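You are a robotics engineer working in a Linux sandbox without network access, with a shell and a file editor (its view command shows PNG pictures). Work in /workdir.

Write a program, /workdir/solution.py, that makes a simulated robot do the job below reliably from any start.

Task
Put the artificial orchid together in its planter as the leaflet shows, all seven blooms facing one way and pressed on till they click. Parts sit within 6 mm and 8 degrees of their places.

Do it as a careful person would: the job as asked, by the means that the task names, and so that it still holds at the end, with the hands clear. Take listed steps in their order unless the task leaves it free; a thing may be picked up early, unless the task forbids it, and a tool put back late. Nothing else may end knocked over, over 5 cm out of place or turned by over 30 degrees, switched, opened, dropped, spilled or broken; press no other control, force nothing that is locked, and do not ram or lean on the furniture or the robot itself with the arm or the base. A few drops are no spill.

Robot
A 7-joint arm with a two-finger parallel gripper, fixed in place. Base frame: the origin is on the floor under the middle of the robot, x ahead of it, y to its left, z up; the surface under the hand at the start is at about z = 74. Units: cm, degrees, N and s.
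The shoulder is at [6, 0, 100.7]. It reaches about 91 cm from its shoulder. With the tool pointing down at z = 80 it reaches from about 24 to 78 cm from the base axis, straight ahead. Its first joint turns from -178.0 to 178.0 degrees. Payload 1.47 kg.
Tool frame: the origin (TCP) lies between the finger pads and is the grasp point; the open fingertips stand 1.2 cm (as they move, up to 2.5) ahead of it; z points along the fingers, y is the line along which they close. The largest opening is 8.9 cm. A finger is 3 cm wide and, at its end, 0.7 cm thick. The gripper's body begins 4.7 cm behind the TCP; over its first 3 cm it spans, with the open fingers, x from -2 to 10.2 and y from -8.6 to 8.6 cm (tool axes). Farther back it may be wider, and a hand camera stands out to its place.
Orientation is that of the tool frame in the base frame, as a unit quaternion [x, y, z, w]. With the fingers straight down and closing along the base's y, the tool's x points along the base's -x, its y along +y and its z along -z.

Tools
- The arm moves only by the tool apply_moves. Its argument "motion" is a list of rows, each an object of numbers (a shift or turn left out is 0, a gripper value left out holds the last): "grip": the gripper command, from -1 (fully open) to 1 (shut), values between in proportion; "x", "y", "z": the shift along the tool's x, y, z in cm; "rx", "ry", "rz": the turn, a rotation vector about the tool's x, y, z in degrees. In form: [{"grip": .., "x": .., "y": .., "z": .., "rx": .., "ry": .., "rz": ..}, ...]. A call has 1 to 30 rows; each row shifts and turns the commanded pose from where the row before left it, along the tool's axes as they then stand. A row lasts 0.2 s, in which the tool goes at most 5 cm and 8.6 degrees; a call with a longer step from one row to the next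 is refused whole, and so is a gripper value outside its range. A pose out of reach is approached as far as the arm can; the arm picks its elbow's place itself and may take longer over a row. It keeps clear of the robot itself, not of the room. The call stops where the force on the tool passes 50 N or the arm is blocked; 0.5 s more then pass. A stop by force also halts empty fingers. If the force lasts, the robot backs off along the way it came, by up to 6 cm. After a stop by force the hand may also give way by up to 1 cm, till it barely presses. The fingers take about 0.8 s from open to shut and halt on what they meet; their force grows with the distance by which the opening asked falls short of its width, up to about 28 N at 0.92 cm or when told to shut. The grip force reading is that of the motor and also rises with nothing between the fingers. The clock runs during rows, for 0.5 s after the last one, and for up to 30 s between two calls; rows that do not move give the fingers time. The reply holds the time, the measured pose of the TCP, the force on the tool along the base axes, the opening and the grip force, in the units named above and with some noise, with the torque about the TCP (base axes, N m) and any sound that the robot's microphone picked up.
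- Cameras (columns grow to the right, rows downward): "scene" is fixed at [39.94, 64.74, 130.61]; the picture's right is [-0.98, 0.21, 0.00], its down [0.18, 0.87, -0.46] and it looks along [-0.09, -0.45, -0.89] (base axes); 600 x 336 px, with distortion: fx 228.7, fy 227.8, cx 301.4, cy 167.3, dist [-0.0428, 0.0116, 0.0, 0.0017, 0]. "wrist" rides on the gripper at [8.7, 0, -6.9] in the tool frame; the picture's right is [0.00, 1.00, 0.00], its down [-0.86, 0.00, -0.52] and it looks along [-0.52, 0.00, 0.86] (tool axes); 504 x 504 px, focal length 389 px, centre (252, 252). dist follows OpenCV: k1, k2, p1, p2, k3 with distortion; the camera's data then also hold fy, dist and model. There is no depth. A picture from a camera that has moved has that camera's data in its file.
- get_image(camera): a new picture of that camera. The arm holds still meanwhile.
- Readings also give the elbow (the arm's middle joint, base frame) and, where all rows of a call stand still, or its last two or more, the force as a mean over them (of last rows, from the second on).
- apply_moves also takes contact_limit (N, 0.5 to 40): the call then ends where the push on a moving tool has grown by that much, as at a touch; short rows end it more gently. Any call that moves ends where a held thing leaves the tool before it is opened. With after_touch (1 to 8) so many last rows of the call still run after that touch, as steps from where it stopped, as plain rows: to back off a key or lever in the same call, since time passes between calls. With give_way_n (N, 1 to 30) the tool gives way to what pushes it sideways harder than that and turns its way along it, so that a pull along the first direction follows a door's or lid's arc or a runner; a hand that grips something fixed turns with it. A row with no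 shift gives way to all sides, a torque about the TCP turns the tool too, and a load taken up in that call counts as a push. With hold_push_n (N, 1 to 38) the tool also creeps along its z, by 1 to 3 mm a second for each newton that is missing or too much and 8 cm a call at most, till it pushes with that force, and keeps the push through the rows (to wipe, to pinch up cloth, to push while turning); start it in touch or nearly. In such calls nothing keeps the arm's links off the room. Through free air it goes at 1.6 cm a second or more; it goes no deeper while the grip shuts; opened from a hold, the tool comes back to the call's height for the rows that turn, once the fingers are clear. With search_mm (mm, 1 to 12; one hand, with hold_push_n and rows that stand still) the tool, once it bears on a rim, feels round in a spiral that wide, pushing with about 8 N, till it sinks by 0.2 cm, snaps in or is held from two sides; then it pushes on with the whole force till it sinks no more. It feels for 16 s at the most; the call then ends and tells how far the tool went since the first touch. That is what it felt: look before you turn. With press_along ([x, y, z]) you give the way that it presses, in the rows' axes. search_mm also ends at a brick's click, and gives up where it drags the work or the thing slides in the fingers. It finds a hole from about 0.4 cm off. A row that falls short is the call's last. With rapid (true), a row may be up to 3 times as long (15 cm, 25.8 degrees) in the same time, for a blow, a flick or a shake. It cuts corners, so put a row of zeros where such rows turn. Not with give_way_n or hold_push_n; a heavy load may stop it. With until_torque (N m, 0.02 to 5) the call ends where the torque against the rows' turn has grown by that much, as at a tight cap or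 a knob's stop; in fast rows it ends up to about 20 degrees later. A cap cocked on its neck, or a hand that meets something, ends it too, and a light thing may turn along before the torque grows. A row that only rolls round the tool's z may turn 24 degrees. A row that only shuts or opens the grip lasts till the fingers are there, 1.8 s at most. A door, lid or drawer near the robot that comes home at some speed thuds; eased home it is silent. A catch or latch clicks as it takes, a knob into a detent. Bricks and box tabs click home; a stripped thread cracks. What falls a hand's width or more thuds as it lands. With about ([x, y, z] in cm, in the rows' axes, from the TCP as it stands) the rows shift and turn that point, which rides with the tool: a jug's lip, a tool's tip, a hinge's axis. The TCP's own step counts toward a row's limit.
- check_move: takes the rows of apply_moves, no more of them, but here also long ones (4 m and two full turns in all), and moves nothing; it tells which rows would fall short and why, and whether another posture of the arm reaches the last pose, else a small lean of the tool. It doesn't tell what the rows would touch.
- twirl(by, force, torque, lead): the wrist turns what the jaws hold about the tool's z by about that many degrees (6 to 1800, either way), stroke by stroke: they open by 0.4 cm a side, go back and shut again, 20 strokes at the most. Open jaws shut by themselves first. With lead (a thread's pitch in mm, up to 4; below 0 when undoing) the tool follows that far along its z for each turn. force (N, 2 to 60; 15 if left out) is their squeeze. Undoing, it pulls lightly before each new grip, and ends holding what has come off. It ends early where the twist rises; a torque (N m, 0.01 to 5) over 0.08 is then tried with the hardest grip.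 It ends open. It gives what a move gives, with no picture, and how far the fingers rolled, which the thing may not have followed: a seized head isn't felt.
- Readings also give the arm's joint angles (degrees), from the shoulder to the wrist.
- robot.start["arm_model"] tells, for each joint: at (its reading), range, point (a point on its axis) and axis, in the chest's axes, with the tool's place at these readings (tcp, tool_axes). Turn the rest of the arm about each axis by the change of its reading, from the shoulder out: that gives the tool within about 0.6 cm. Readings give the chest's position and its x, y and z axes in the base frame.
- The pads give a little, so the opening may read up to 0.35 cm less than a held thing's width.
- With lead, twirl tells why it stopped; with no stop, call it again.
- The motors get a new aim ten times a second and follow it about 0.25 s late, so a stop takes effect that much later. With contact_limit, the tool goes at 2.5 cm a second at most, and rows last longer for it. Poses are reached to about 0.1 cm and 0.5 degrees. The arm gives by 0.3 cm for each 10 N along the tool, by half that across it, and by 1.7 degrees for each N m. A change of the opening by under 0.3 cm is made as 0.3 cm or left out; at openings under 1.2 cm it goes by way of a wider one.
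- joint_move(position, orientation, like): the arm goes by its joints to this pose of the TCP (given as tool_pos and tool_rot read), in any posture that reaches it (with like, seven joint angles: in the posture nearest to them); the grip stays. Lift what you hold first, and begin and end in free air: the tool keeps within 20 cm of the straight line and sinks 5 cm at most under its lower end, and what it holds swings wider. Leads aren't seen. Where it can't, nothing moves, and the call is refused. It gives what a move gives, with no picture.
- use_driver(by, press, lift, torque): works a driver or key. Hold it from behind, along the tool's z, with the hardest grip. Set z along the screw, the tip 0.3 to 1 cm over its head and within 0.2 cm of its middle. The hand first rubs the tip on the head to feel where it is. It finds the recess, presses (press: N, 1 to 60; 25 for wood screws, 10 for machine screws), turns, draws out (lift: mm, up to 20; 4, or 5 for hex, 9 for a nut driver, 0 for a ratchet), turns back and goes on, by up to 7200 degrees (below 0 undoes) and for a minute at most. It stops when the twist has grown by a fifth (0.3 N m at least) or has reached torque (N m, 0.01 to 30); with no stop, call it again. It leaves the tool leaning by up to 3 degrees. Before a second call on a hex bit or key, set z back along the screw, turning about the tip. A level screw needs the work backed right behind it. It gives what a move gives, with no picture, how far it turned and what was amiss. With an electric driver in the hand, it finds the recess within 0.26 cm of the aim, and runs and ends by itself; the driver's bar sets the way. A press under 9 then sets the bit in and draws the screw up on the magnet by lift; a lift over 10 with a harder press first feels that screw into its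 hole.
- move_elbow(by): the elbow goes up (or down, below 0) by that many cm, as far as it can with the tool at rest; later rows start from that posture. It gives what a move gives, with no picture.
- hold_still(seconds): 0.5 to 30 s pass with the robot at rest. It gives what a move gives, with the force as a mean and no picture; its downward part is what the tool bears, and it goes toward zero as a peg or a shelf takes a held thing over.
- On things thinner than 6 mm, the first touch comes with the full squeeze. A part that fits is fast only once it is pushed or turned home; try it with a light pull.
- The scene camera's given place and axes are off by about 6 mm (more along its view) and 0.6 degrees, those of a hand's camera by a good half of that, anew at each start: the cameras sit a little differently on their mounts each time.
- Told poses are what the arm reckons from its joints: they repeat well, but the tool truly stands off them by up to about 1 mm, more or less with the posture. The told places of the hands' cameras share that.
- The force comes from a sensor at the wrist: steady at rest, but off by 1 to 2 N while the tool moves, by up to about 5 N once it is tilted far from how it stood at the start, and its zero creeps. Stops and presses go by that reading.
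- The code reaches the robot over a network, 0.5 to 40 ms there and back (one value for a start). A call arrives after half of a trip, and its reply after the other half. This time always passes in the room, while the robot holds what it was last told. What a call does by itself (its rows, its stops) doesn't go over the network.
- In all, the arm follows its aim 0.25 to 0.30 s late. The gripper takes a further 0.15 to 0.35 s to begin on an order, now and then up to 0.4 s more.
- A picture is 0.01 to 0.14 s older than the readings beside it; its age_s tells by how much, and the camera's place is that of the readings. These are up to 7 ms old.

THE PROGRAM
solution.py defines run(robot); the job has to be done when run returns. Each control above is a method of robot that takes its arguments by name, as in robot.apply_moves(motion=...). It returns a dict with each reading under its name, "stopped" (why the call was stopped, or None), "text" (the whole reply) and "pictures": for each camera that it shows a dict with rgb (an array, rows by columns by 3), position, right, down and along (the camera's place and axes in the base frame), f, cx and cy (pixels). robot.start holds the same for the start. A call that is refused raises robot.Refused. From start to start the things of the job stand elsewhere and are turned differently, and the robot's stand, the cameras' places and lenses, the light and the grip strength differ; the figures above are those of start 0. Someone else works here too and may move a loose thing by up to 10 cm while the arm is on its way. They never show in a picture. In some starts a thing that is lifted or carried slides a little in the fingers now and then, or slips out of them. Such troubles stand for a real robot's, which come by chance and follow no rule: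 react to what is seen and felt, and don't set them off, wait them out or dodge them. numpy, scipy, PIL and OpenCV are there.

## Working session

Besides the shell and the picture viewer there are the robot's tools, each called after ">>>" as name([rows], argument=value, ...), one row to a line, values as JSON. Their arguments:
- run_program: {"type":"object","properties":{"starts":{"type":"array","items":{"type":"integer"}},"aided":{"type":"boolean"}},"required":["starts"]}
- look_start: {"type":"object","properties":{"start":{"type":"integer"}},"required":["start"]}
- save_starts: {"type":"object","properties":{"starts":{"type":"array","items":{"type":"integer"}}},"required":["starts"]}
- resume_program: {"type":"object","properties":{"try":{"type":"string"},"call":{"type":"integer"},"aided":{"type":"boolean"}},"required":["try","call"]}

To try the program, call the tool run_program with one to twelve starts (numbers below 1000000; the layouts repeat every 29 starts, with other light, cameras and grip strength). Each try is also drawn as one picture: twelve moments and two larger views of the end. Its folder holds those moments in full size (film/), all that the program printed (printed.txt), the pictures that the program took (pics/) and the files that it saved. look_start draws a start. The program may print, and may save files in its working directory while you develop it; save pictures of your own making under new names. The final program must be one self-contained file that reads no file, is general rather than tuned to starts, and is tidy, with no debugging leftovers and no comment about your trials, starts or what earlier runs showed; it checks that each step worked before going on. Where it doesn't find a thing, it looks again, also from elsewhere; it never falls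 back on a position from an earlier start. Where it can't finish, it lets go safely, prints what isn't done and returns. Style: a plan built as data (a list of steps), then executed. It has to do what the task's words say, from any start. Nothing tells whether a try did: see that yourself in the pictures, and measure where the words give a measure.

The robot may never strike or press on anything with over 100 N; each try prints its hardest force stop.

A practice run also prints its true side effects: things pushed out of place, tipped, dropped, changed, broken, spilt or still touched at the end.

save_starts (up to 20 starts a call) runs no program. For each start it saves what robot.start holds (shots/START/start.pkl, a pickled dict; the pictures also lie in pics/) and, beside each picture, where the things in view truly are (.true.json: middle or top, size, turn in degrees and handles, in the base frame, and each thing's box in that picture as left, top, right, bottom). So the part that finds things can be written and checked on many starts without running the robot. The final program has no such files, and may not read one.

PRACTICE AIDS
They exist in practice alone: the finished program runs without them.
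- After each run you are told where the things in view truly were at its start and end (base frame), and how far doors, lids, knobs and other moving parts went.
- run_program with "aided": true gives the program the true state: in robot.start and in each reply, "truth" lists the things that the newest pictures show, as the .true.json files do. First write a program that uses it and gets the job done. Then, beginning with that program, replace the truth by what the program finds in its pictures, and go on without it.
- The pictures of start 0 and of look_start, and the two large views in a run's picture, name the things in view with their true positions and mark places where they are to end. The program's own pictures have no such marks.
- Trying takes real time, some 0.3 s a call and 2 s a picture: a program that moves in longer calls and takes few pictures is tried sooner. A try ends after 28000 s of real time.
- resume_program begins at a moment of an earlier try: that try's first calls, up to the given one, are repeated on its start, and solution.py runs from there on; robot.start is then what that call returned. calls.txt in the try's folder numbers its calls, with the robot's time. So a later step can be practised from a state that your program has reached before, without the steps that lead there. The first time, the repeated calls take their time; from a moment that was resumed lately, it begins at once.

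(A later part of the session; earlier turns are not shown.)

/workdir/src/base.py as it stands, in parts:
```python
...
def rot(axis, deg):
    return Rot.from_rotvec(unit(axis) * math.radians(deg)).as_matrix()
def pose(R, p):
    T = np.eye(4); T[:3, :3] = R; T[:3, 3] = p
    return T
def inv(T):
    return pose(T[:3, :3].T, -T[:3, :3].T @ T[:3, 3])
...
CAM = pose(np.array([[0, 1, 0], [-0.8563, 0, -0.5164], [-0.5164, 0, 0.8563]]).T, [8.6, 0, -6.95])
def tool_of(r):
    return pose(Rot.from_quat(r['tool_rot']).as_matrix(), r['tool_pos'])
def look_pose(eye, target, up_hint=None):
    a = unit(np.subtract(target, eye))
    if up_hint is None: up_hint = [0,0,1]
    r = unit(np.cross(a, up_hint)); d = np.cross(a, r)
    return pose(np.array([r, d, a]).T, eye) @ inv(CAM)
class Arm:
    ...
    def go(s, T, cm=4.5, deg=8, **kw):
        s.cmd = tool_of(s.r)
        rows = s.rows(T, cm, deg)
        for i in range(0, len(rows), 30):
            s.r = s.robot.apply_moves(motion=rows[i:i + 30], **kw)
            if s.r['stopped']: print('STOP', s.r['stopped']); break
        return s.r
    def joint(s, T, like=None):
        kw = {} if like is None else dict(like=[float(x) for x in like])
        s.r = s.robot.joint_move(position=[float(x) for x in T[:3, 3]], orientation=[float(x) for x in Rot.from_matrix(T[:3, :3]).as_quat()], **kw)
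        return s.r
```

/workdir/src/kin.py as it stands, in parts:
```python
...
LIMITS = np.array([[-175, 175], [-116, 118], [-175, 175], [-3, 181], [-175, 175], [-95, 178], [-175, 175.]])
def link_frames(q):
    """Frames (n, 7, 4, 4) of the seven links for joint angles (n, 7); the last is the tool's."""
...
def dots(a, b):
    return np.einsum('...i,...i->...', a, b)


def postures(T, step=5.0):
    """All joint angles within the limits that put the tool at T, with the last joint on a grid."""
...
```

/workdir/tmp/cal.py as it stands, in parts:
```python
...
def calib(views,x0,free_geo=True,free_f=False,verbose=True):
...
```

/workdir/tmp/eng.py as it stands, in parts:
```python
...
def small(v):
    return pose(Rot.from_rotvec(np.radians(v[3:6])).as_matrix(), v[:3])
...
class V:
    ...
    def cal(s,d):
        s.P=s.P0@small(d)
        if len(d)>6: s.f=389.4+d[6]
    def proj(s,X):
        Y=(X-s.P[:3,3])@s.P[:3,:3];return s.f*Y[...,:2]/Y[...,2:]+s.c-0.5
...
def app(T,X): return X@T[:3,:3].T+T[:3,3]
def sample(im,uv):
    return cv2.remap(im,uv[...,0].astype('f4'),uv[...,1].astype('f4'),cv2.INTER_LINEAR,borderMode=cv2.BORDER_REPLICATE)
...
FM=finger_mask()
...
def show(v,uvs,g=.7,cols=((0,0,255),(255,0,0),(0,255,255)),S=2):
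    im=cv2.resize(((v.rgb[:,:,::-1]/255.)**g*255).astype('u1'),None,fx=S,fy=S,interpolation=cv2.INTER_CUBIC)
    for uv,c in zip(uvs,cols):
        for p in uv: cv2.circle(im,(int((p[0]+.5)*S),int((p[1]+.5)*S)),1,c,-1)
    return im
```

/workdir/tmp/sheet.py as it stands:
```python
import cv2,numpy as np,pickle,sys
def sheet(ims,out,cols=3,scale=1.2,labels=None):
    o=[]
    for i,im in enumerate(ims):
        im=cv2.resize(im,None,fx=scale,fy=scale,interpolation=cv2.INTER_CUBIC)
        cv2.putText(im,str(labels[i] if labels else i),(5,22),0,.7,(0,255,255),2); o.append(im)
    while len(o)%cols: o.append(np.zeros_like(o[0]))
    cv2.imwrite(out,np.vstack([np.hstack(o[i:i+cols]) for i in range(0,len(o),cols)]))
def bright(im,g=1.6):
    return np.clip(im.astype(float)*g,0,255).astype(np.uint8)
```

View /workdir/tmp/a.png

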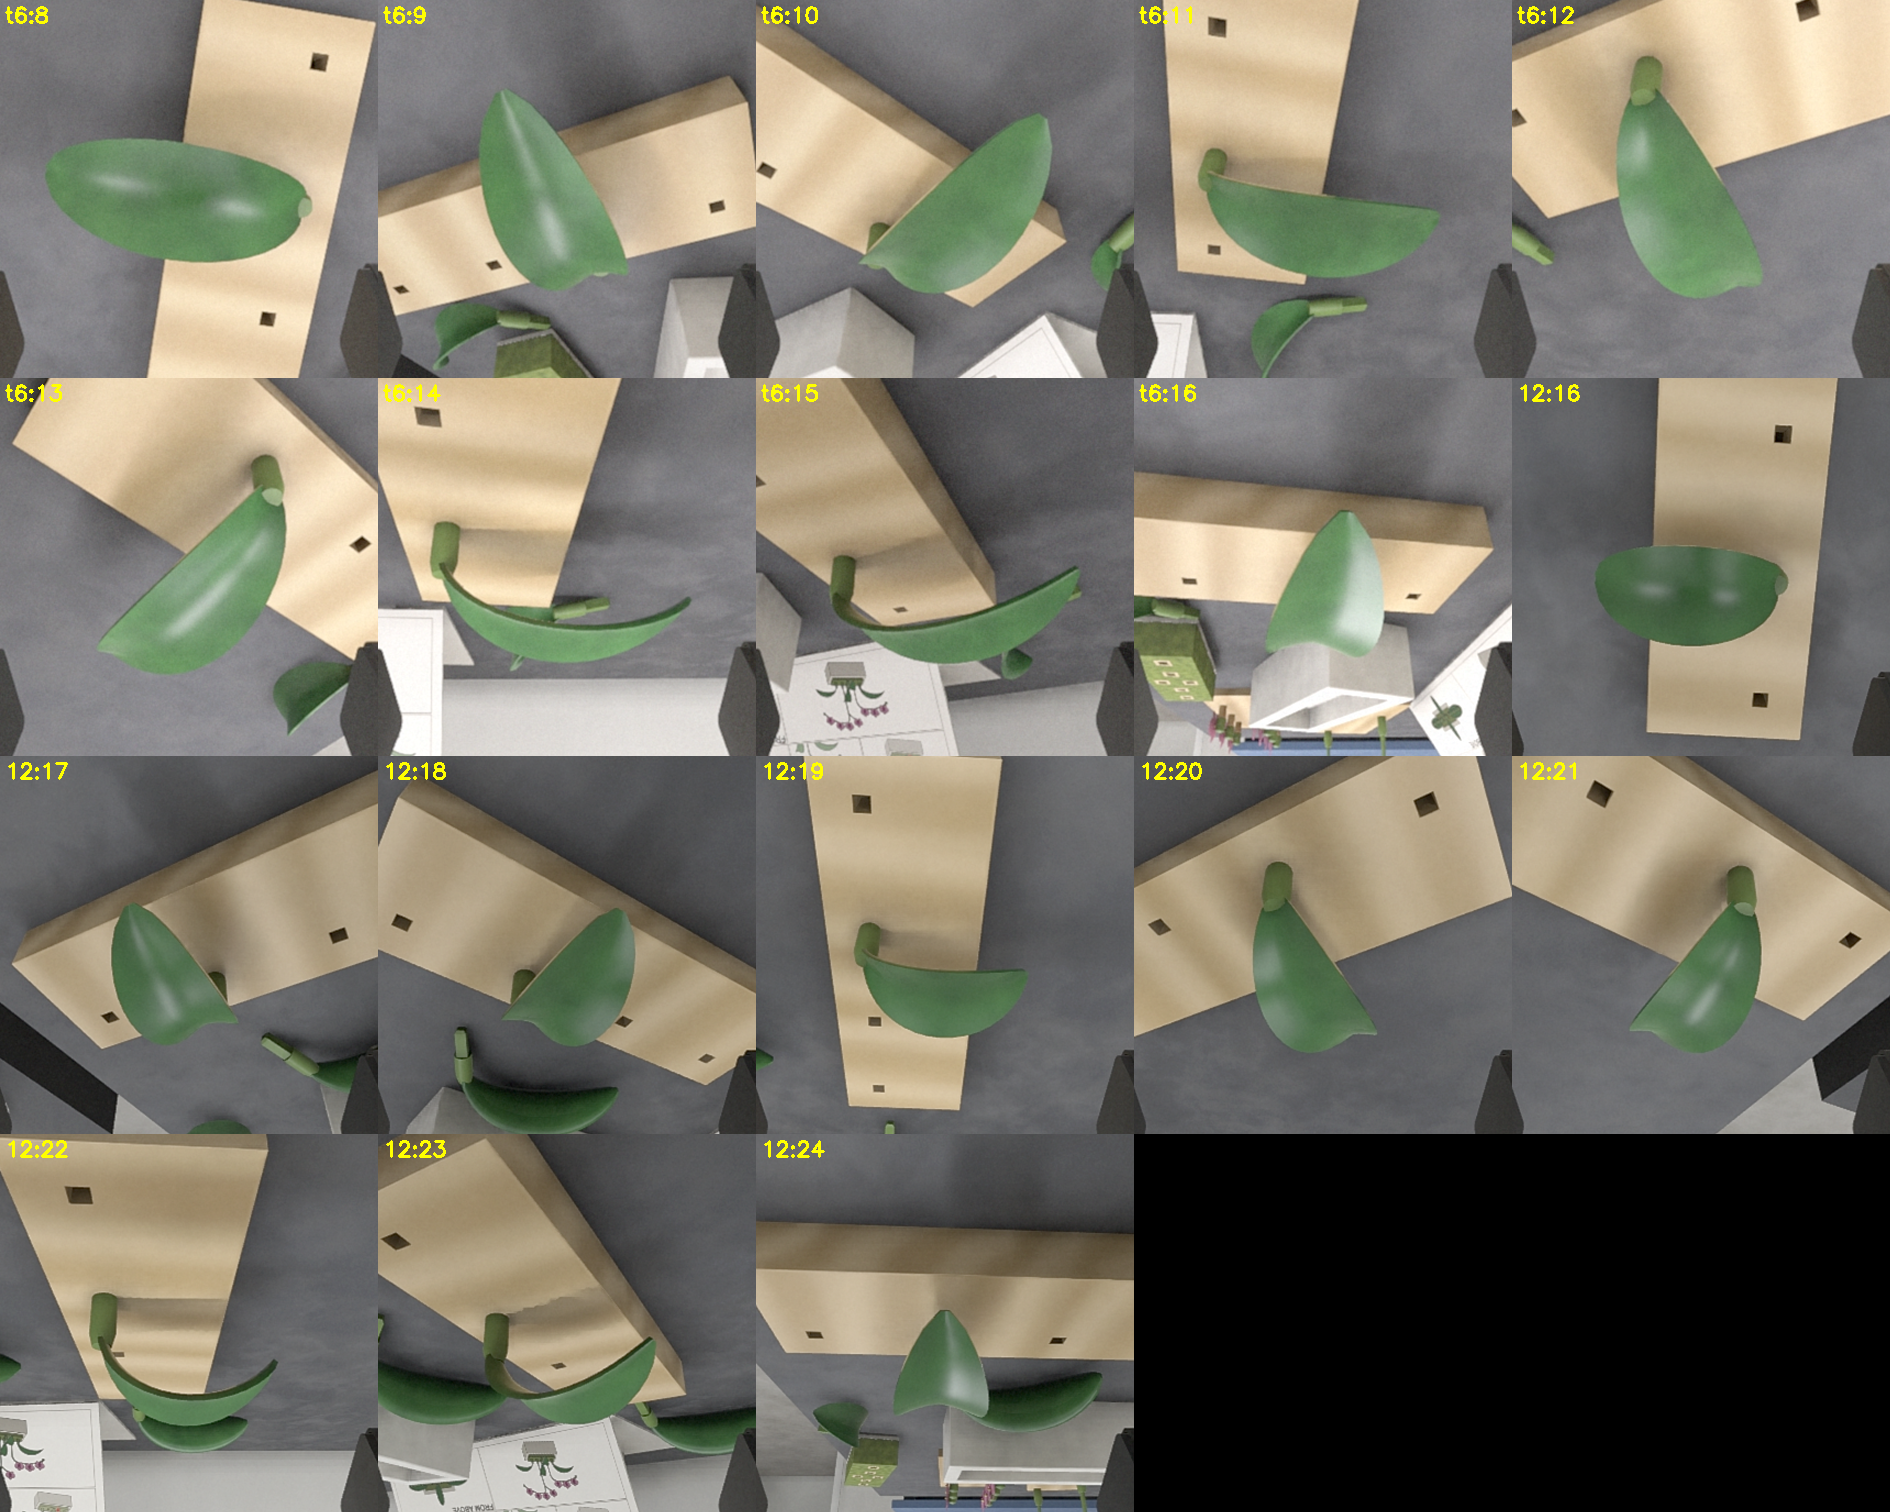

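```bash
cd /workdir && cat > tmp/t.py <<'E'
exec(open('/workdir/tmp/eng.py').read())
ims=[];ims2=[]
for s in range(31):
    d=pickle.load(open(f'shots/{s}/start.pkl','rb'))
    im=d['pictures']['wrist']['rgb'].astype('f4')
    b=cv2.GaussianBlur(im,(0,0),1.5)
    ch=np.log(b[...,[0,2]]+3)-np.log(b[...,1:2]+3)
    ok=(np.abs(ch).max(2)<.25)&(FM==0)&(b[...,1]>25)&(b[...,1]<235)
    med=np.median(ch[ok],0)
    noise=(im-b)[ok]
    print(s,np.round(med,3),np.round(np.percentile(b[...,1][ok],[10,50,90])),np.round(1.48*np.median(np.abs(noise),0),1),np.round(1.48*np.median(np.abs(noise[:,0]-noise[:,1])),1))
    if s in (0,3,7,8,10,14,21,22,29):
        w=im*np.array([np.exp(-med[0]),1,np.exp(-med[1])],'f4');w=cv2.GaussianBlur(w,(0,0),.8)
        R,G,B=w.transpose(2,0,1)
        g=np.minimum(2*G-R-B,3*(G-R))/(R+G+B+30)
        ims.append(np.hstack([d['pictures']['wrist']['rgb'][:,:,::-1],cv2.applyColorMap(np.clip(g*800+40,0,255).astype('u1'),cv2.COLORMAP_JET)]))
sheet(ims,'tmp/a.png',3,.6)
E
python3 tmp/t.py
```

```text
0 [ 0.03 -0.01] [ 61.  82. 161.] [1.5 1.5 1.5] 0.9
1 [0.008 0.022] [ 53.  65. 110.] [0.8 0.8 0.8] 0.6
2 [0.059 0.022] [ 60.  69. 112.] [2.3 2.3 2.3] 1.4
3 [ 0.067 -0.067] [ 50.  62. 116.] [1.3 1.3 1.2] 0.7
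4 [0.023 0.05 ] [ 50.  65. 140.] [1.3 1.3 1.2] 0.8
5 [ 0.071 -0.034] [ 51.  65. 167.] [1.8 1.8 1.7] 1.0
6 [0.017 0.032] [ 64.  75. 131.] [2.1 2.1 2.1] 1.3
7 [0.02  0.073] [ 53.  69. 182.] [1.1 1.1 1.1] 0.6
8 [0.02  0.019] [ 60.  75. 137.] [1.7 1.7 1.7] 1.0
9 [ 0.083 -0.019] [ 52.  65. 119.] [1.8 1.8 1.8] 1.0
10 [0.068 0.042] [ 48.  57. 122.] [1.2 1.2 1.1] 0.7
11 [0.013 0.061] [ 81. 102. 166.] [1.8 1.8 1.7] 1.0
12 [ 0.001 -0.004] [ 51.  71. 195.] [1.5 1.5 1.5] 0.8
13 [0.021 0.039] [ 60.  80. 214.] [1.7 1.7 1.7] 0.9
14 [0.031 0.023] [ 55.  74. 172.] [1.8 1.8 1.8] 1.0
15 [0.06  0.013] [ 61.  75. 202.] [2.2 2.2 2.1] 1.3
16 [0.023 0.052] [ 55.  65. 104.] [2.5 2.5 2.5] 1.5
17 [0.019 0.026] [ 54.  74. 203.] [0.9 0.9 0.9] 0.6
18 [ 0.083 -0.054] [ 50.  63. 167.] [2. 2. 2.] 1.1
19 [ 0.038 -0.02 ] [ 53.  68. 169.] [0.9 0.9 0.8] 0.5
20 [-0.012 -0.006] [ 61.  80. 137.] [2.3 2.3 2.3] 1.3
21 [0.008 0.05 ] [ 58.  67. 119.] [1.6 1.6 1.6] 1.0
22 [ 0.163 -0.052] [ 59.  79. 156.] [1.6 1.6 1.6] 1.0
23 [0.015 0.044] [ 52.  67. 186.] [1.8 1.8 1.8] 1.0
24 [0.031 0.027] [ 57.  71. 203.] [1.8 1.8 1.8] 1.0
25 [0.007 0.014] [50. 61. 98.] [2.5 2.4 2.4] 1.5
26 [0.072 0.011] [ 58.  76. 202.] [2.1 2.1 2. ] 1.1
27 [ 0.097 -0.089] [ 62.  78. 132.] [1.2 1.2 1.2] 0.7
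28 [0.05  0.016] [ 59.  76. 140.] [1.4 1.4 1.4] 0.8
29 [0.044 0.026] [ 64.  79. 143.] [0.8 0.8 0.8] 0.6
30 [0.    0.023] [ 58.  71. 120.] [1. 1. 1.] 0.7
```

View /workdir/tmp/a.png

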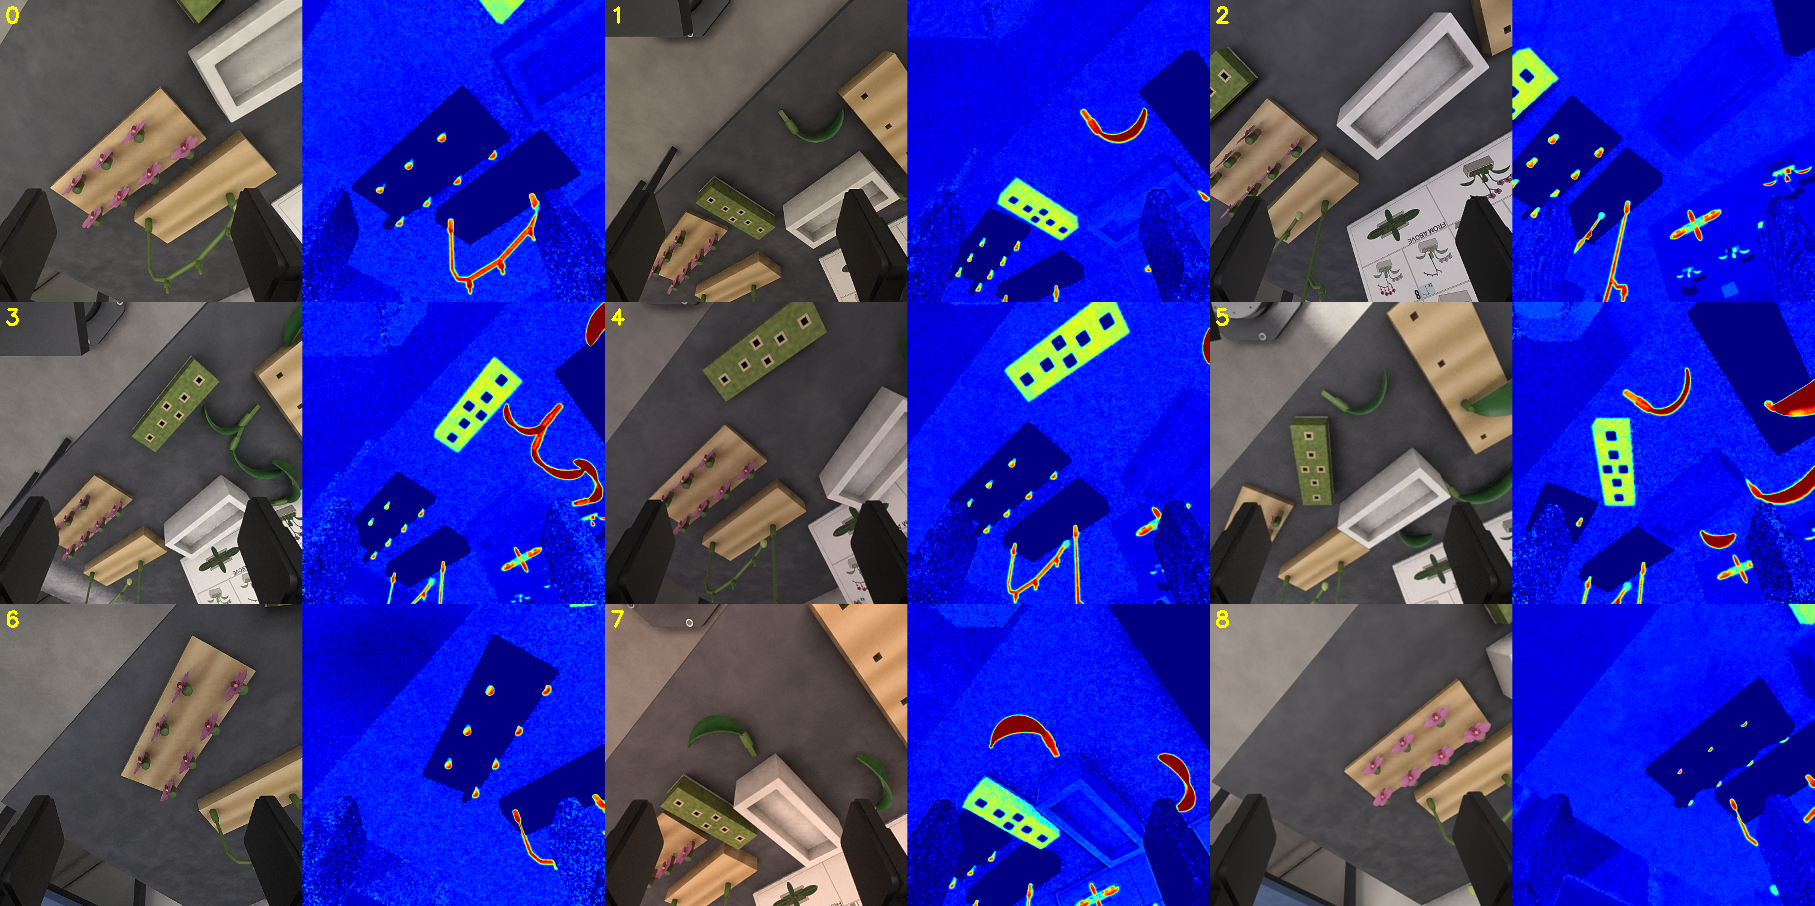

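```bash
cd /workdir && cat >> tmp/eng.py <<'E'

def prep(v,gain=None):
    b=cv2.GaussianBlur(v.img,(0,0),1.5)
    if gain is None:
        ch=np.log(b[...,[0,2]]+3)-np.log(b[...,1:2]+3)
        ok=(np.abs(ch).max(2)<.22)&(FM==0)&(b[...,1]>25)&(b[...,1]<235)
        med=np.median(ch[ok],0);gain=np.array([np.exp(-med[0]),1,np.exp(-med[1])],'f4')
    w=cv2.GaussianBlur(v.img*gain,(0,0),.7);R,G,B=w.transpose(2,0,1)
    v.green=np.minimum(2*G-R-B,3*(G-R))/(R+G+B+30)
    v.pink=(np.minimum(R,B)-G)/(R+G+B+30)
    v.pg=np.clip((v.green-.04)/.06,0,1)
    return v
def outline(v,X,pieces,gap=3.0):
    uv=v.proj(X).astype('f4');I=[];J=[];hulls=[]
    for p in pieces:
        h=p[cv2.convexHull(uv[p],returnPoints=False)[:,0]];hulls.append(h);I.append(h);J.append(np.roll(h,-1))
    I=np.concatenate(I);J=np.concatenate(J)
    m=np.zeros((1008,1008),'u1')
    for h in hulls: cv2.fillConvexPoly(m,np.round((uv[h]*2+.5)*16).astype('i4'),1,cv2.LINE_8,4)
    e=uv[J]-uv[I];ln=np.linalg.norm(e,axis=1)+1e-9
    cum=np.r_[0,np.cumsum(ln)];s=np.arange(gap/2,cum[-1],gap);k=np.searchsorted(cum,s)-1;t=(s-cum[k])/ln[k]
    I,J=I[k],J[k];n=np.stack([e[k,1],-e[k,0]],1)/ln[k,None];p=uv[I]+t[:,None]*e[k]
    q=np.round((p+1.0*n)*2+.5).astype(int);q2=np.round((p+2.5*n)*2+.5).astype(int)
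    ok=(p.min(1)>4)&(p.max(1)<499);q=np.clip(q,0,1007);q2=np.clip(q2,0,1007)
    ok&=(m[q[:,1],q[:,0]]==0)&(m[q2[:,1],q2[:,0]]==0)
    return I[ok],J[ok],t[ok],p[ok],n[ok]
def class_edges(v,prob,uv,n,reach):
    t=np.arange(-reach-3,reach+3.01,0.5);pts=uv[:,None]+n[:,None]*t[None,:,None]
    P=sample(prob,pts);C=sample(v.img,pts)
    g=np.linalg.norm(ndimage.gaussian_filter1d(C,1.4,axis=1,order=1,mode='nearest')*2,axis=2)
    inside=np.maximum(P[:,2:-10],P[:,4:-8]);outside=1-np.minimum(P[:,10:-2],P[:,11:-1])
    gm=g[:,6:-6];peak=(gm>=g[:,5:-7])&(gm>=g[:,7:-5])
    score=inside*outside*peak*gm/(gm+6)*(1-.3*np.abs(t[6:-6])/reach)
    k=np.argmax(score,1);i=np.arange(len(k));w=score[i,k];k+=6
    a,b,c=g[i,k-1],g[i,k],g[i,k+1]
    return t[k]+0.5*np.clip(0.5*(a-c)/(a-2*b+c-1e-9),-1,1),w
def ring(r,z,n=16,c=(0,0)):
    a=np.arange(n)*2*np.pi/n;return np.stack([c[0]+r*np.cos(a),c[1]+r*np.sin(a),np.full(n,z)],1)
def join(parts):
    X=np.concatenate(parts);o=np.cumsum([0]+[len(p) for p in parts]);return X,[np.arange(o[i],o[i+1]) for i in range(len(parts))]
def fitshape(groups,build,s0,poses,prior,reaches=(12,8,5,3,2,2),sig_pose=None,occl=None,prob='pg',verbose=True):
    """groups: list of list of views, one pose each"""
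    s=np.array(s0,float);poses=[p.copy() for p in poses];ns=len(s)
    for reach in reaches:
        X,pieces=build(s);obs=[]
        for gi,(views,T) in enumerate(zip(groups,poses)):
            for v in views:
                W=app(T,X);I,J,t,p,n=outline(v,W,pieces)
                off,w=class_edges(v,getattr(v,prob),p,n,reach)
                ok=(w>.25)&(sample(FM,p[None])[0]==0)
                if occl is not None: ok&=occl(v,W[I]*(1-t[:,None])+W[J]*t[:,None],gi)
                obs.append((gi,v,I[ok],J[ok],t[ok,None],(p+n*off[:,None])[ok],n[ok]))
        def res(y,split=False):
            X,_=build(y[:ns]);W=[app(T@small(y[ns+6*i:ns+6*i+6]),X) for i,T in enumerate(poses)]
            r=[dots(v.proj(W[gi][I]*(1-t)+W[gi][J]*t)-b,n) for gi,v,I,J,t,b,n in obs]
            if split: return r
            return np.concatenate(r+[prior(y[:ns],[T@small(y[ns+6*i:ns+6*i+6]) for i,T in enumerate(poses)]),y[ns:]*.05])
        y=least_squares(res,np.r_[s,np.zeros(6*len(poses))],loss='cauchy',f_scale=max(.5,reach/4),max_nfev=12,x_scale=np.r_[np.full(ns,.1),np.tile([.1,.1,.1,1,1,1],len(poses))]).x
        r=np.concatenate(res(y,True))
        s=y[:ns];poses=[T@small(y[ns+6*i:ns+6*i+6]) for i,T in enumerate(poses)]
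        if verbose: print(reach,len(r),'med',np.round(np.median(np.abs(r)),2),'p90',np.round(np.percentile(np.abs(r),90),2))
    return s,poses,obs
E
cat > tmp/leaf.py <<'E'
__name__='x'
exec(open('/workdir/tmp/cal.py').read())
from scipy.interpolate import CubicSpline
NS=14
def leaf(s):
    peg,pl,cr,ch,cr2,ch2=s[:6]
    B=np.array([[s[6],2.4],s[7:9],s[9:11],s[11:13],s[13:15]])
    u=np.linspace(0,1,NS+1);k=np.arange(5)
    bern=lambda u:np.array([1,4,6,4,1])*u[:,None]**k*(1-u[:,None])**(4-k)
    c=bern(u)@B;tn=bern(u+1e-4)@B-bern(u-1e-4)@B;tn/=np.linalg.norm(tn,axis=1,keepdims=True);nn=np.stack([-tn[:,1],tn[:,0]],1)
    hw=CubicSpline([0,.1,.25,.45,.65,.8,.92,1],s[15:23])(u)
    f1,f2,th,the=s[23:27]
    def P(i,y,h): p=c[i]+nn[i]*h;return [p[0],y,p[1]]
    parts=[np.array([[a*peg,b*peg,z] for a in(1,-1) for b in (1,-1) for z in (0,-pl)]),np.concatenate([ring(cr,0),ring(cr,ch),ring(cr2,ch2)])]
    for i in range(NS):
        for sd in (1,-1):
            parts.append(np.array([P(j,sd*hw[j]*a,hw[j]*f+e*t) for j in (i,i+1) for a,f,t in ((0,0,th),(.5,f2,(th+the)/2),(1,f1,the)) for e in (1,-1)]))
    return join(parts)
def load(run,name):
    L=pickle.load(open(f'/workdir/runs/{run}/ex.pkl','rb'));x=np.load(f'/workdir/runs/{run}/cal.npy');o=[]
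    for n,p,r in L:
        if name in n:
            v=V(p,r['tool_pos']);v.cal(x[:6]);o.append(prep(v))
    return o
def lie(c,yaw,side,kind):
    R=rot([0,0,1],yaw)@rot([1,0,0],side*80);return pose(R,np.array(c)-R@np.array([6 if kind=='long' else 4,0,2.2]))
def stand(c,yaw,kind):
    R=rot([0,0,1],yaw)@rot([0,1,0],2);T=pose(R,np.array(c)-R@np.array([6 if kind=='long' else 4,0,1.9]));T[2,3]=77;return T
def iou_init(views,X,pieces,cands):
    best=None
    for T in cands:
        sc=0
        for v in views:
            m=np.zeros((504,504),'u1');uv=v.proj(app(T,X)).astype('i4')
            for p in pieces: cv2.fillConvexPoly(m,cv2.convexHull(uv[p]),1)
            sc+=(v.pg*m).sum()/(m.sum()+1)
        if best is None or sc>best[0]: best=(sc,T)
    return best[1]
S0={'long':[.35,2,.65,2.0,.5,2.45,0, .2,5.2, 5,7.5, 10,6, 12.6,3, .45,1.1,1.9,2.5,2.2,1.6,.8,.2, .3,.12,.15,.1],
    'short':[.35,2,.65,2.0,.5,2.45,0, 0,5.2, 3.5,7.5, 7,6.2, 8.6,3.5, .45,.9,1.6,2.1,1.9,1.3,.7,.2, .3,.12,.15,.1]}
data={'long':[('007_start6',[47.7,34.2,78.7],81),('007_start12',[43.4,-6.7,75.3],27)],
      'short':[('007_start12',[37.1,8.1,78.8],87),('007_start6',[28.3,43.3,75.2],104),('007_start6',[31.3,19.9,75.2],-152),('007_start12',[24.2,-19.4,75.2],113)]}
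out={}
for kind in ('long','short'):
    groups=[];poses=[];s0=np.array(S0[kind]);X,pieces=leaf(s0)
    for run,c,yaw in data[kind]:
        vs=load(run,str(c));groups.append(vs)
        poses.append(stand(c,yaw,kind) if c[2]>78 else iou_init(vs,X,pieces,[lie(c,yaw,sd,kind) for sd in (1,-1)]))
    def occl(v,W,gi):
        if gi==0: return W[:,2]>77.0
        return np.ones(len(W),bool)
    s,poses,obs=fitshape(groups,leaf,s0,poses,lambda s,P:np.r_[(s-s0)*30,(P[0][2,3]-77)*20],reaches=(25,15),occl=occl)
    s,poses,obs=fitshape(groups,leaf,s,poses,lambda s,P:np.r_[(s-s0)*1,(P[0][2,3]-77)*20],reaches=(15,10,6,4,3,2,2),occl=occl)
    print(kind,np.round(s,3).tolist());X,pieces=leaf(s);print(X.min(0),X.max(0),X.max(0)-X.min(0))
    for T in poses: print(np.round(T[:3].ravel(),3).tolist(), 'minz',app(T,X)[:,2].min().round(2))
    ims=[show(v,[outline(v,app(poses[gi],X),pieces)[3],b])[160:848,160:848] for gi,v,I,J,t,b,n in obs]
    sheet(ims[:15:2]+ims[15::3][:4],f'/workdir/tmp/{kind}.png',4,.68)
    out[kind]=(s,poses)
pickle.dump(out,open('/workdir/tmp/leaf.pkl','wb'))
E
time python3 tmp/leaf.py
```

```text
25 3516 med 0.58 p90 2.3
15 3381 med 0.38 p90 1.19
15 3373 med 0.38 p90 1.1
10 3354 med 0.36 p90 1.05
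6 3345 med 0.36 p90 1.02
4 3336 med 0.35 p90 0.98
3 3345 med 0.34 p90 0.95
2 3307 med 0.33 p90 0.93
2 3324 med 0.32 p90 0.94
long [0.404, 2.27, 0.671, 2.02, 0.501, 2.697, 0.231, 1.048, 4.186, 4.674, 6.966, 10.505, 5.053, 12.467, 3.566, 0.704, 1.161, 1.83, 2.414, 2.367, 1.796, 1.01, 0.194, 0.347, 0.123, 0.075, 0.114]
[-0.67101166 -2.47871646 -2.26979351] [12.57599075  2.47871646  6.30988564] [13.24700241  4.95743293  8.57967915]
[0.158, -0.987, 0.009, 46.793, 0.987, 0.158, 0.036, 28.256, -0.037, 0.003, 0.999, 77.045] minz 74.76
[0.892, -0.1, 0.441, 37.171, 0.451, 0.252, -0.856, -7.739, -0.026, 0.963, 0.269, 74.973] minz 73.96
25 5569 med 0.52 p90 1.9
15 5381 med 0.38 p90 1.14
15 5363 med 0.38 p90 1.05
10 5339 med 0.37 p90 1.0
6 5293 med 0.35 p90 0.98
4 5283 med 0.35 p90 0.95
3 5256 med 0.34 p90 0.95
2 5251 med 0.33 p90 0.96
2 5281 med 0.34 p90 0.95
short [0.404, 2.261, 0.684, 2.005, 0.508, 2.7, 0.17, 0.559, 4.18, 3.363, 7.141, 7.201, 5.014, 8.455, 3.617, 0.611, 0.962, 1.546, 2.036, 1.986, 1.49, 0.83, 0.204, 0.325, 0.114, 0.11, 0.12]
[-0.68360685 -2.08459027 -2.26050103] [8.5939596  2.08459027 6.18955403] [9.27756645 4.16918054 8.45005506]
[0.061, -0.998, 0.006, 36.86, 0.997, 0.061, 0.04, 4.059, -0.04, 0.003, 0.999, 77.025] minz 74.75
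[-0.24, -0.219, 0.946, 27.483, 0.97, -0.024, 0.24, 39.062, -0.03, 0.976, 0.218, 74.891] minz 73.99
[-0.881, 0.098, -0.464, 35.654, -0.474, -0.186, 0.861, 20.152, -0.002, 0.978, 0.21, 74.861] minz 73.99
[-0.38, -0.193, 0.905, 24.041, 0.925, -0.077, 0.372, -23.811, -0.002, 0.978, 0.208, 74.832] minz 73.97
real	0m21.382s
user	0m29.731s
sys	0m0.786s
```

View /workdir/tmp/long.png

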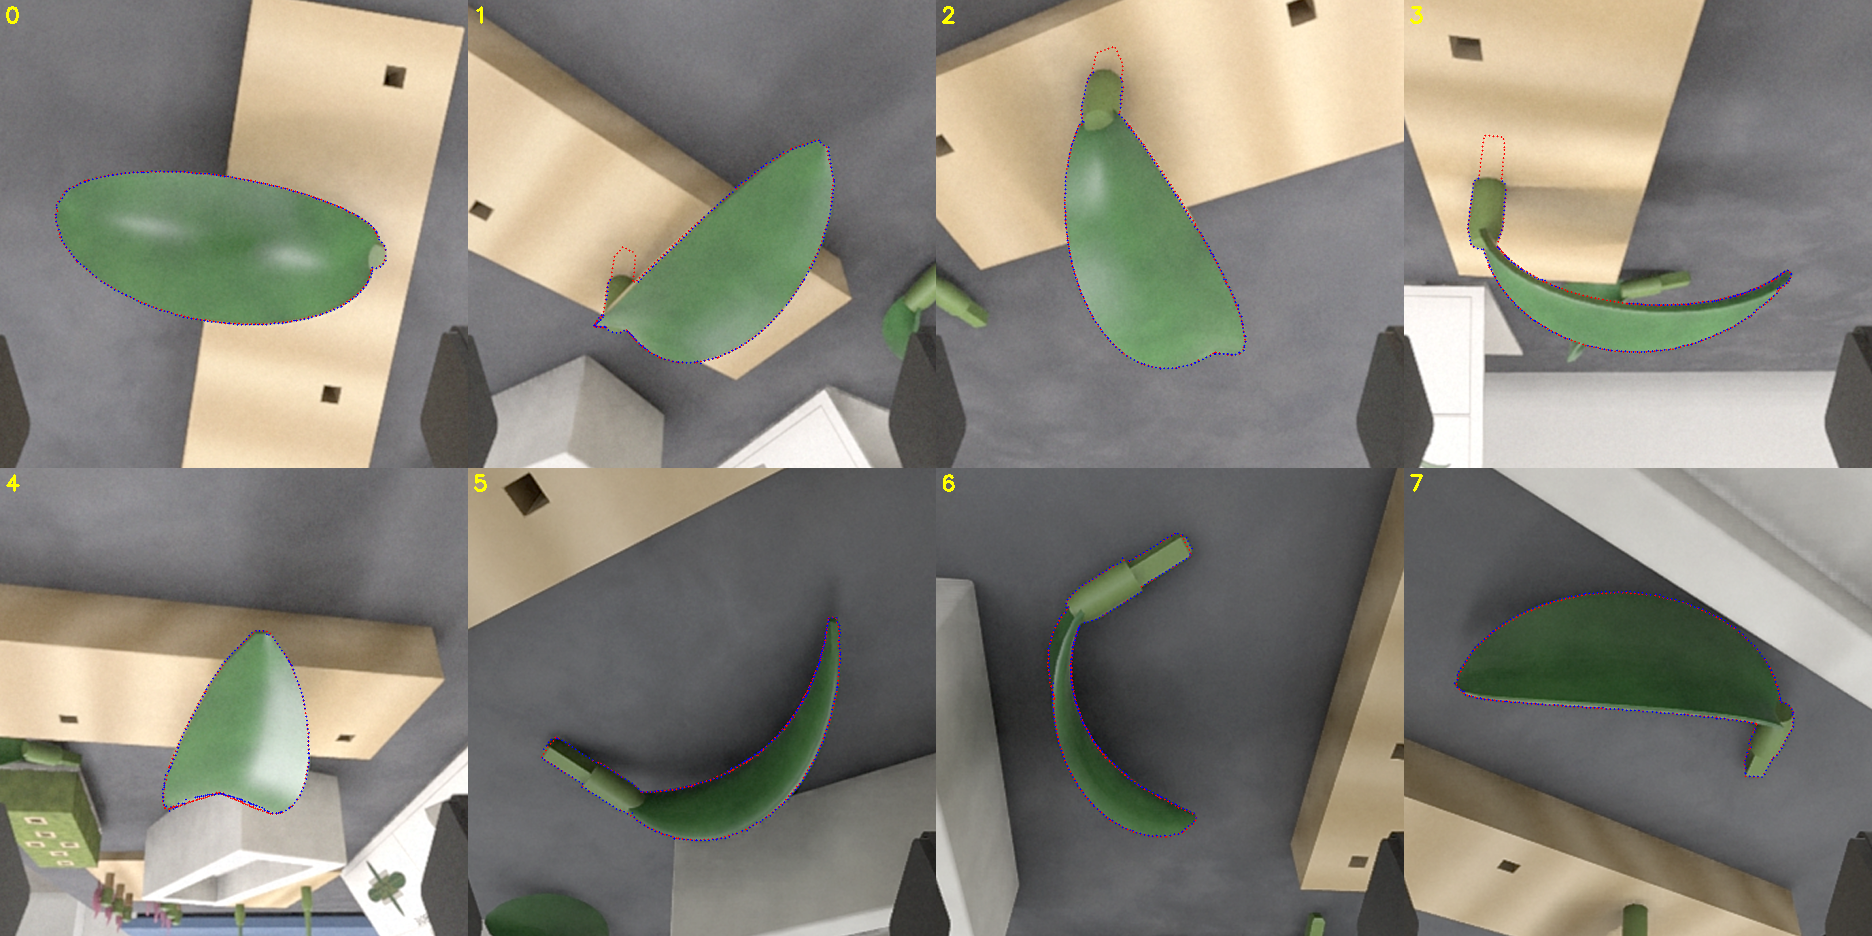

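```bash
cd /workdir && cat > src/ex5.py <<'E'
import pickle, time
def best_q(T, near):
    q = postures(T, 2.0)
    if not len(q): return None
    F = link_frames(q)
    margin = np.minimum(q - LIMITS[:, 0], LIMITS[:, 1] - q).min(1)
    cost = -F[:, 3, 2, 3] + 0.05 * np.abs(q - near).sum(1) + np.maximum(0, 20 - margin)
    return q[np.argmin(cost)]
def run(robot):
    a = Arm(robot)
    log=[]
    tr = robot.start['truth']
    def shot(tgt, dist, az, tilt, name, roll=0, off=(0,0), hi=108):
        d = np.array([math.sin(math.radians(tilt))*math.cos(math.radians(az)), math.sin(math.radians(tilt))*math.sin(math.radians(az)), math.cos(math.radians(tilt))])
        up = np.array([math.cos(math.radians(az+roll)), math.sin(math.radians(az+roll)), 0])
        T = look_pose(np.array(tgt)+dist*d, tgt, up)
        T = T@CAM@pose(rot([0,1,0],off[0])@rot([1,0,0],off[1]),[0,0,0])@inv(CAM)
        q = best_q(T, np.array(a.r['joint angles']))
        if q is None: print('no ik'); return
        try:
            if np.abs(q-np.array(a.r['joint angles'])).max()>40:
                U = tool_of(a.r); U[2,3]=max(U[2,3],hi); a.go(U)
                U = T.copy(); U[2,3]=max(U[2,3],hi); qq=best_q(U,q)
                if qq is not None: a.joint(U,qq)
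            r = a.joint(T, q)
        except robot.Refused as e:
            print('refused', e); return
        a.r = r = robot.hold_still(seconds=0.5)
        p = robot.get_image(camera='wrist')['pictures']['wrist']
        log.append((name,p,{k:v for k,v in r.items() if k not in ('pictures','truth')}))
    m=[32.8,9.2,78]
    for az,tilt,dist,off in [(0,20,22,(0,18)),(0,20,26,(0,-12)),(90,25,24,(15,15)),(90,25,24,(-15,-10)),(170,25,30,(15,-15)),(170,25,17,(0,0)),(-90,25,24,(15,-12)),(-90,25,24,(-15,15))]:
        shot(m,dist,az,tilt,'moss',off=off,hi=95)
    for az,tilt,dist in [(-120,30,24),(150,25,24),(60,25,24),(170,0,26)]:
        shot([47.6,7.5,81],dist,az,tilt,'planter',hi=95)
    for az,tilt,dist in [(170,70,27),(170,85,26),(135,65,27),(-150,65,27),(150,35,28),(100,55,30)]:
        shot([53,-19.5,88],dist,az,tilt,'spike')
    for az,tilt,dist in [(180,62,15),(140,55,15),(100,55,16),(90,30,16),(180,10,17),(45,45,17),(0,30,17)]:
        shot([32.3,-14.9,78.7],dist,az,tilt,'bloom',hi=104)
    pickle.dump(log,open('ex.pkl','wb'))
E
cat src/base.py src/kin.py src/ex5.py > solution.py
```

```text
(no output)
```

>>> run_program(starts=[6], aided=true)

```text
start 6: the program ran to its end; ended at 138 s after 114 calls; force stops 0; side effects: none; picture: runs/008_start6/film.png
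truly, at the start (base frame, cm): stone planter middle [47.6, 7.5, 77.5], turned 62.0 degrees; moss block middle [32.8, 9.2, 76.0], turned -97.0 degrees; long leaf middle [67.8, 32.7, 75.3], turned -12.0 degrees; long leaf middle [47.7, 34.2, 78.7], turned 81.0 degrees; short leaf middle [28.3, 43.3, 75.2], turned 104.0 degrees; short leaf middle [31.3, 19.9, 75.2], turned -152.0 degrees; short flower spike middle [50.1, -19.2, 82.7], turned -101.0 degrees; tall flower spike middle [55.7, -19.9, 86.7], turned -101.0 degrees; orchid bloom middle [38.8, -11.5, 78.5], turned -90.0 degrees; orchid bloom middle [38.8, -18.3, 78.5], turned -90.0 degrees; orchid bloom middle [38.9, -25.1, 78.5], turned -90.0 degrees; orchid bloom middle [38.9, -31.9, 78.5], turned -90.0 degrees; orchid bloom middle [32.0, -14.9, 78.5], turned -90.0 degrees; orchid bloom middle [32.1, -21.7, 78.5], turned -90.0 degrees; orchid bloom middle [32.1, -28.5, 78.5], turned -90.0 degrees; bloom peg block middle [35.3, -21.7, 75.9], turned -90.0 degrees
truly, at the end (base frame, cm): stone planter middle [47.6, 7.5, 77.5], turned 62.0 degrees; moss block middle [32.8, 9.2, 76.0], turned -97.0 degrees; long leaf middle [67.8, 32.7, 75.3], turned -12.0 degrees; long leaf middle [47.7, 34.2, 78.7], turned 81.0 degrees; short leaf middle [28.3, 43.3, 75.2], turned 104.0 degrees; short leaf middle [31.3, 19.9, 75.2], turned -152.0 degrees; short flower spike middle [50.1, -19.2, 82.7], turned -101.0 degrees; tall flower spike middle [55.7, -19.9, 86.7], turned -101.0 degrees; orchid bloom middle [38.8, -11.5, 78.5], turned -90.0 degrees; orchid bloom middle [38.8, -18.3, 78.5], turned -90.0 degrees; orchid bloom middle [38.9, -25.1, 78.5], turned -90.0 degrees; orchid bloom middle [32.0, -14.9, 78.5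], turned -90.0 degrees; orchid bloom middle [32.1, -21.7, 78.5], turned -90.0 degrees; orchid bloom middle [32.1, -28.5, 78.5], turned -90.0 degrees; bloom peg block middle [35.3, -21.7, 75.9], turned -90.0 degrees; spike block middle [53.2, -17.9, 75.5], turned -101.0 degrees
refused it found no way there; nothing moved
```

```bash
cd /workdir; cat > tmp/t.py <<'E'
__name__='x'
exec(open('/workdir/tmp/cal.py').read())
L=pickle.load(open(f'/workdir/runs/008_start6/ex.pkl','rb'))
L0=pickle.load(open(f'/workdir/runs/007_start6/ex.pkl','rb'))
for mode in (0,1):
    views=[V(p,r['tool_pos'] if mode else None) for n,p,r in L if n=='moss']
    x=calib(views,[32.8,9.2,78,-97])
    views=[V(p,r['tool_pos'] if mode else None) for n,p,r in L+L0 if n=='moss']
    x=calib(views,[32.8,9.2,78,-97])
    calib(views,[32.8,9.2,78,-97],free_f=True)
np.save('/workdir/runs/008_start6/cal.npy',x)
print([n for n,p,r in L])
sheet([((p['rgb'][::-1,::-1,::-1]/255.)**.7*255).astype('u1') for n,p,r in L if n in('spike','bloom')],'tmp/a.png',4,.9)
E
python3 tmp/t.py
```

```text
cam [ 0.216  0.076 -0.109 -0.088  0.014  0.267  0.   ] moss [ 32.747   9.242  77.953 -96.491] geo [6.619 3.008 1.405 0.716 0.387]
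rms [(240, 0.14), (214, 0.45), (240, 0.24), (240, 0.18), (240, 0.15), (240, 0.16), (232, 0.28)]
cam [ 0.225  0.108 -0.111 -0.095 -0.01   0.271  0.   ] moss [ 32.757   9.244  78.035 -96.508] geo [6.6   3.    1.4   0.714 0.387]
rms [(240, 0.22), (214, 0.35), (240, 0.33), (240, 0.29), (240, 0.26), (240, 0.21), (233, 0.23), (240, 0.32), (240, 0.21), (240, 0.2), (240, 0.22), (240, 0.1), (240, 0.14), (240, 0.34), (240, 0.28)]
cam [ 0.229  0.11  -0.18  -0.094 -0.022  0.272  1.179] moss [ 32.757   9.244  78.037 -96.511] geo [6.602 3.001 1.401 0.714 0.387]
rms [(240, 0.24), (214, 0.34), (240, 0.34), (240, 0.26), (240, 0.25), (240, 0.23), (233, 0.23), (240, 0.32), (240, 0.21), (240, 0.2), (240, 0.22), (240, 0.11), (240, 0.15), (240, 0.33), (240, 0.27)]
cam [ 0.237  0.165 -0.106 -0.041 -0.063  0.318  0.   ] moss [ 32.766   9.165  78.07  -96.569] geo [6.588 2.994 1.398 0.713 0.385]
rms [(240, 0.17), (216, 0.14), (240, 0.15), (240, 0.14), (240, 0.15), (240, 0.21), (231, 0.16)]
cam [ 0.241  0.139 -0.104 -0.068 -0.065  0.316  0.   ] moss [ 32.764   9.173  78.045 -96.564] geo [6.596 2.998 1.4   0.713 0.386]
rms [(240, 0.24), (215, 0.18), (240, 0.16), (240, 0.16), (240, 0.21), (240, 0.21), (230, 0.16), (240, 0.12), (240, 0.15), (240, 0.25), (240, 0.22), (240, 0.18), (240, 0.15), (240, 0.26), (240, 0.13)]
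cam [ 0.242  0.14  -0.124 -0.068 -0.068  0.316  0.35 ] moss [ 32.764   9.173  78.046 -96.565] geo [6.596 2.999 1.4   0.713 0.386]
rms [(240, 0.24), (215, 0.18), (240, 0.16), (240, 0.16), (240, 0.21), (240, 0.21), (230, 0.16), (240, 0.12), (240, 0.15), (240, 0.25), (240, 0.22), (240, 0.18), (240, 0.15), (240, 0.26), (240, 0.13)]
['moss', 'moss', 'moss', 'moss', 'moss', 'moss', 'moss', 'planter', 'planter', 'planter', 'planter', 'spike', 'spike', 'spike', 'spike', 'spike', 'spike', 'bloom', 'bloom', 'bloom', 'bloom', 'bloom', 'bloom', 'bloom']
```

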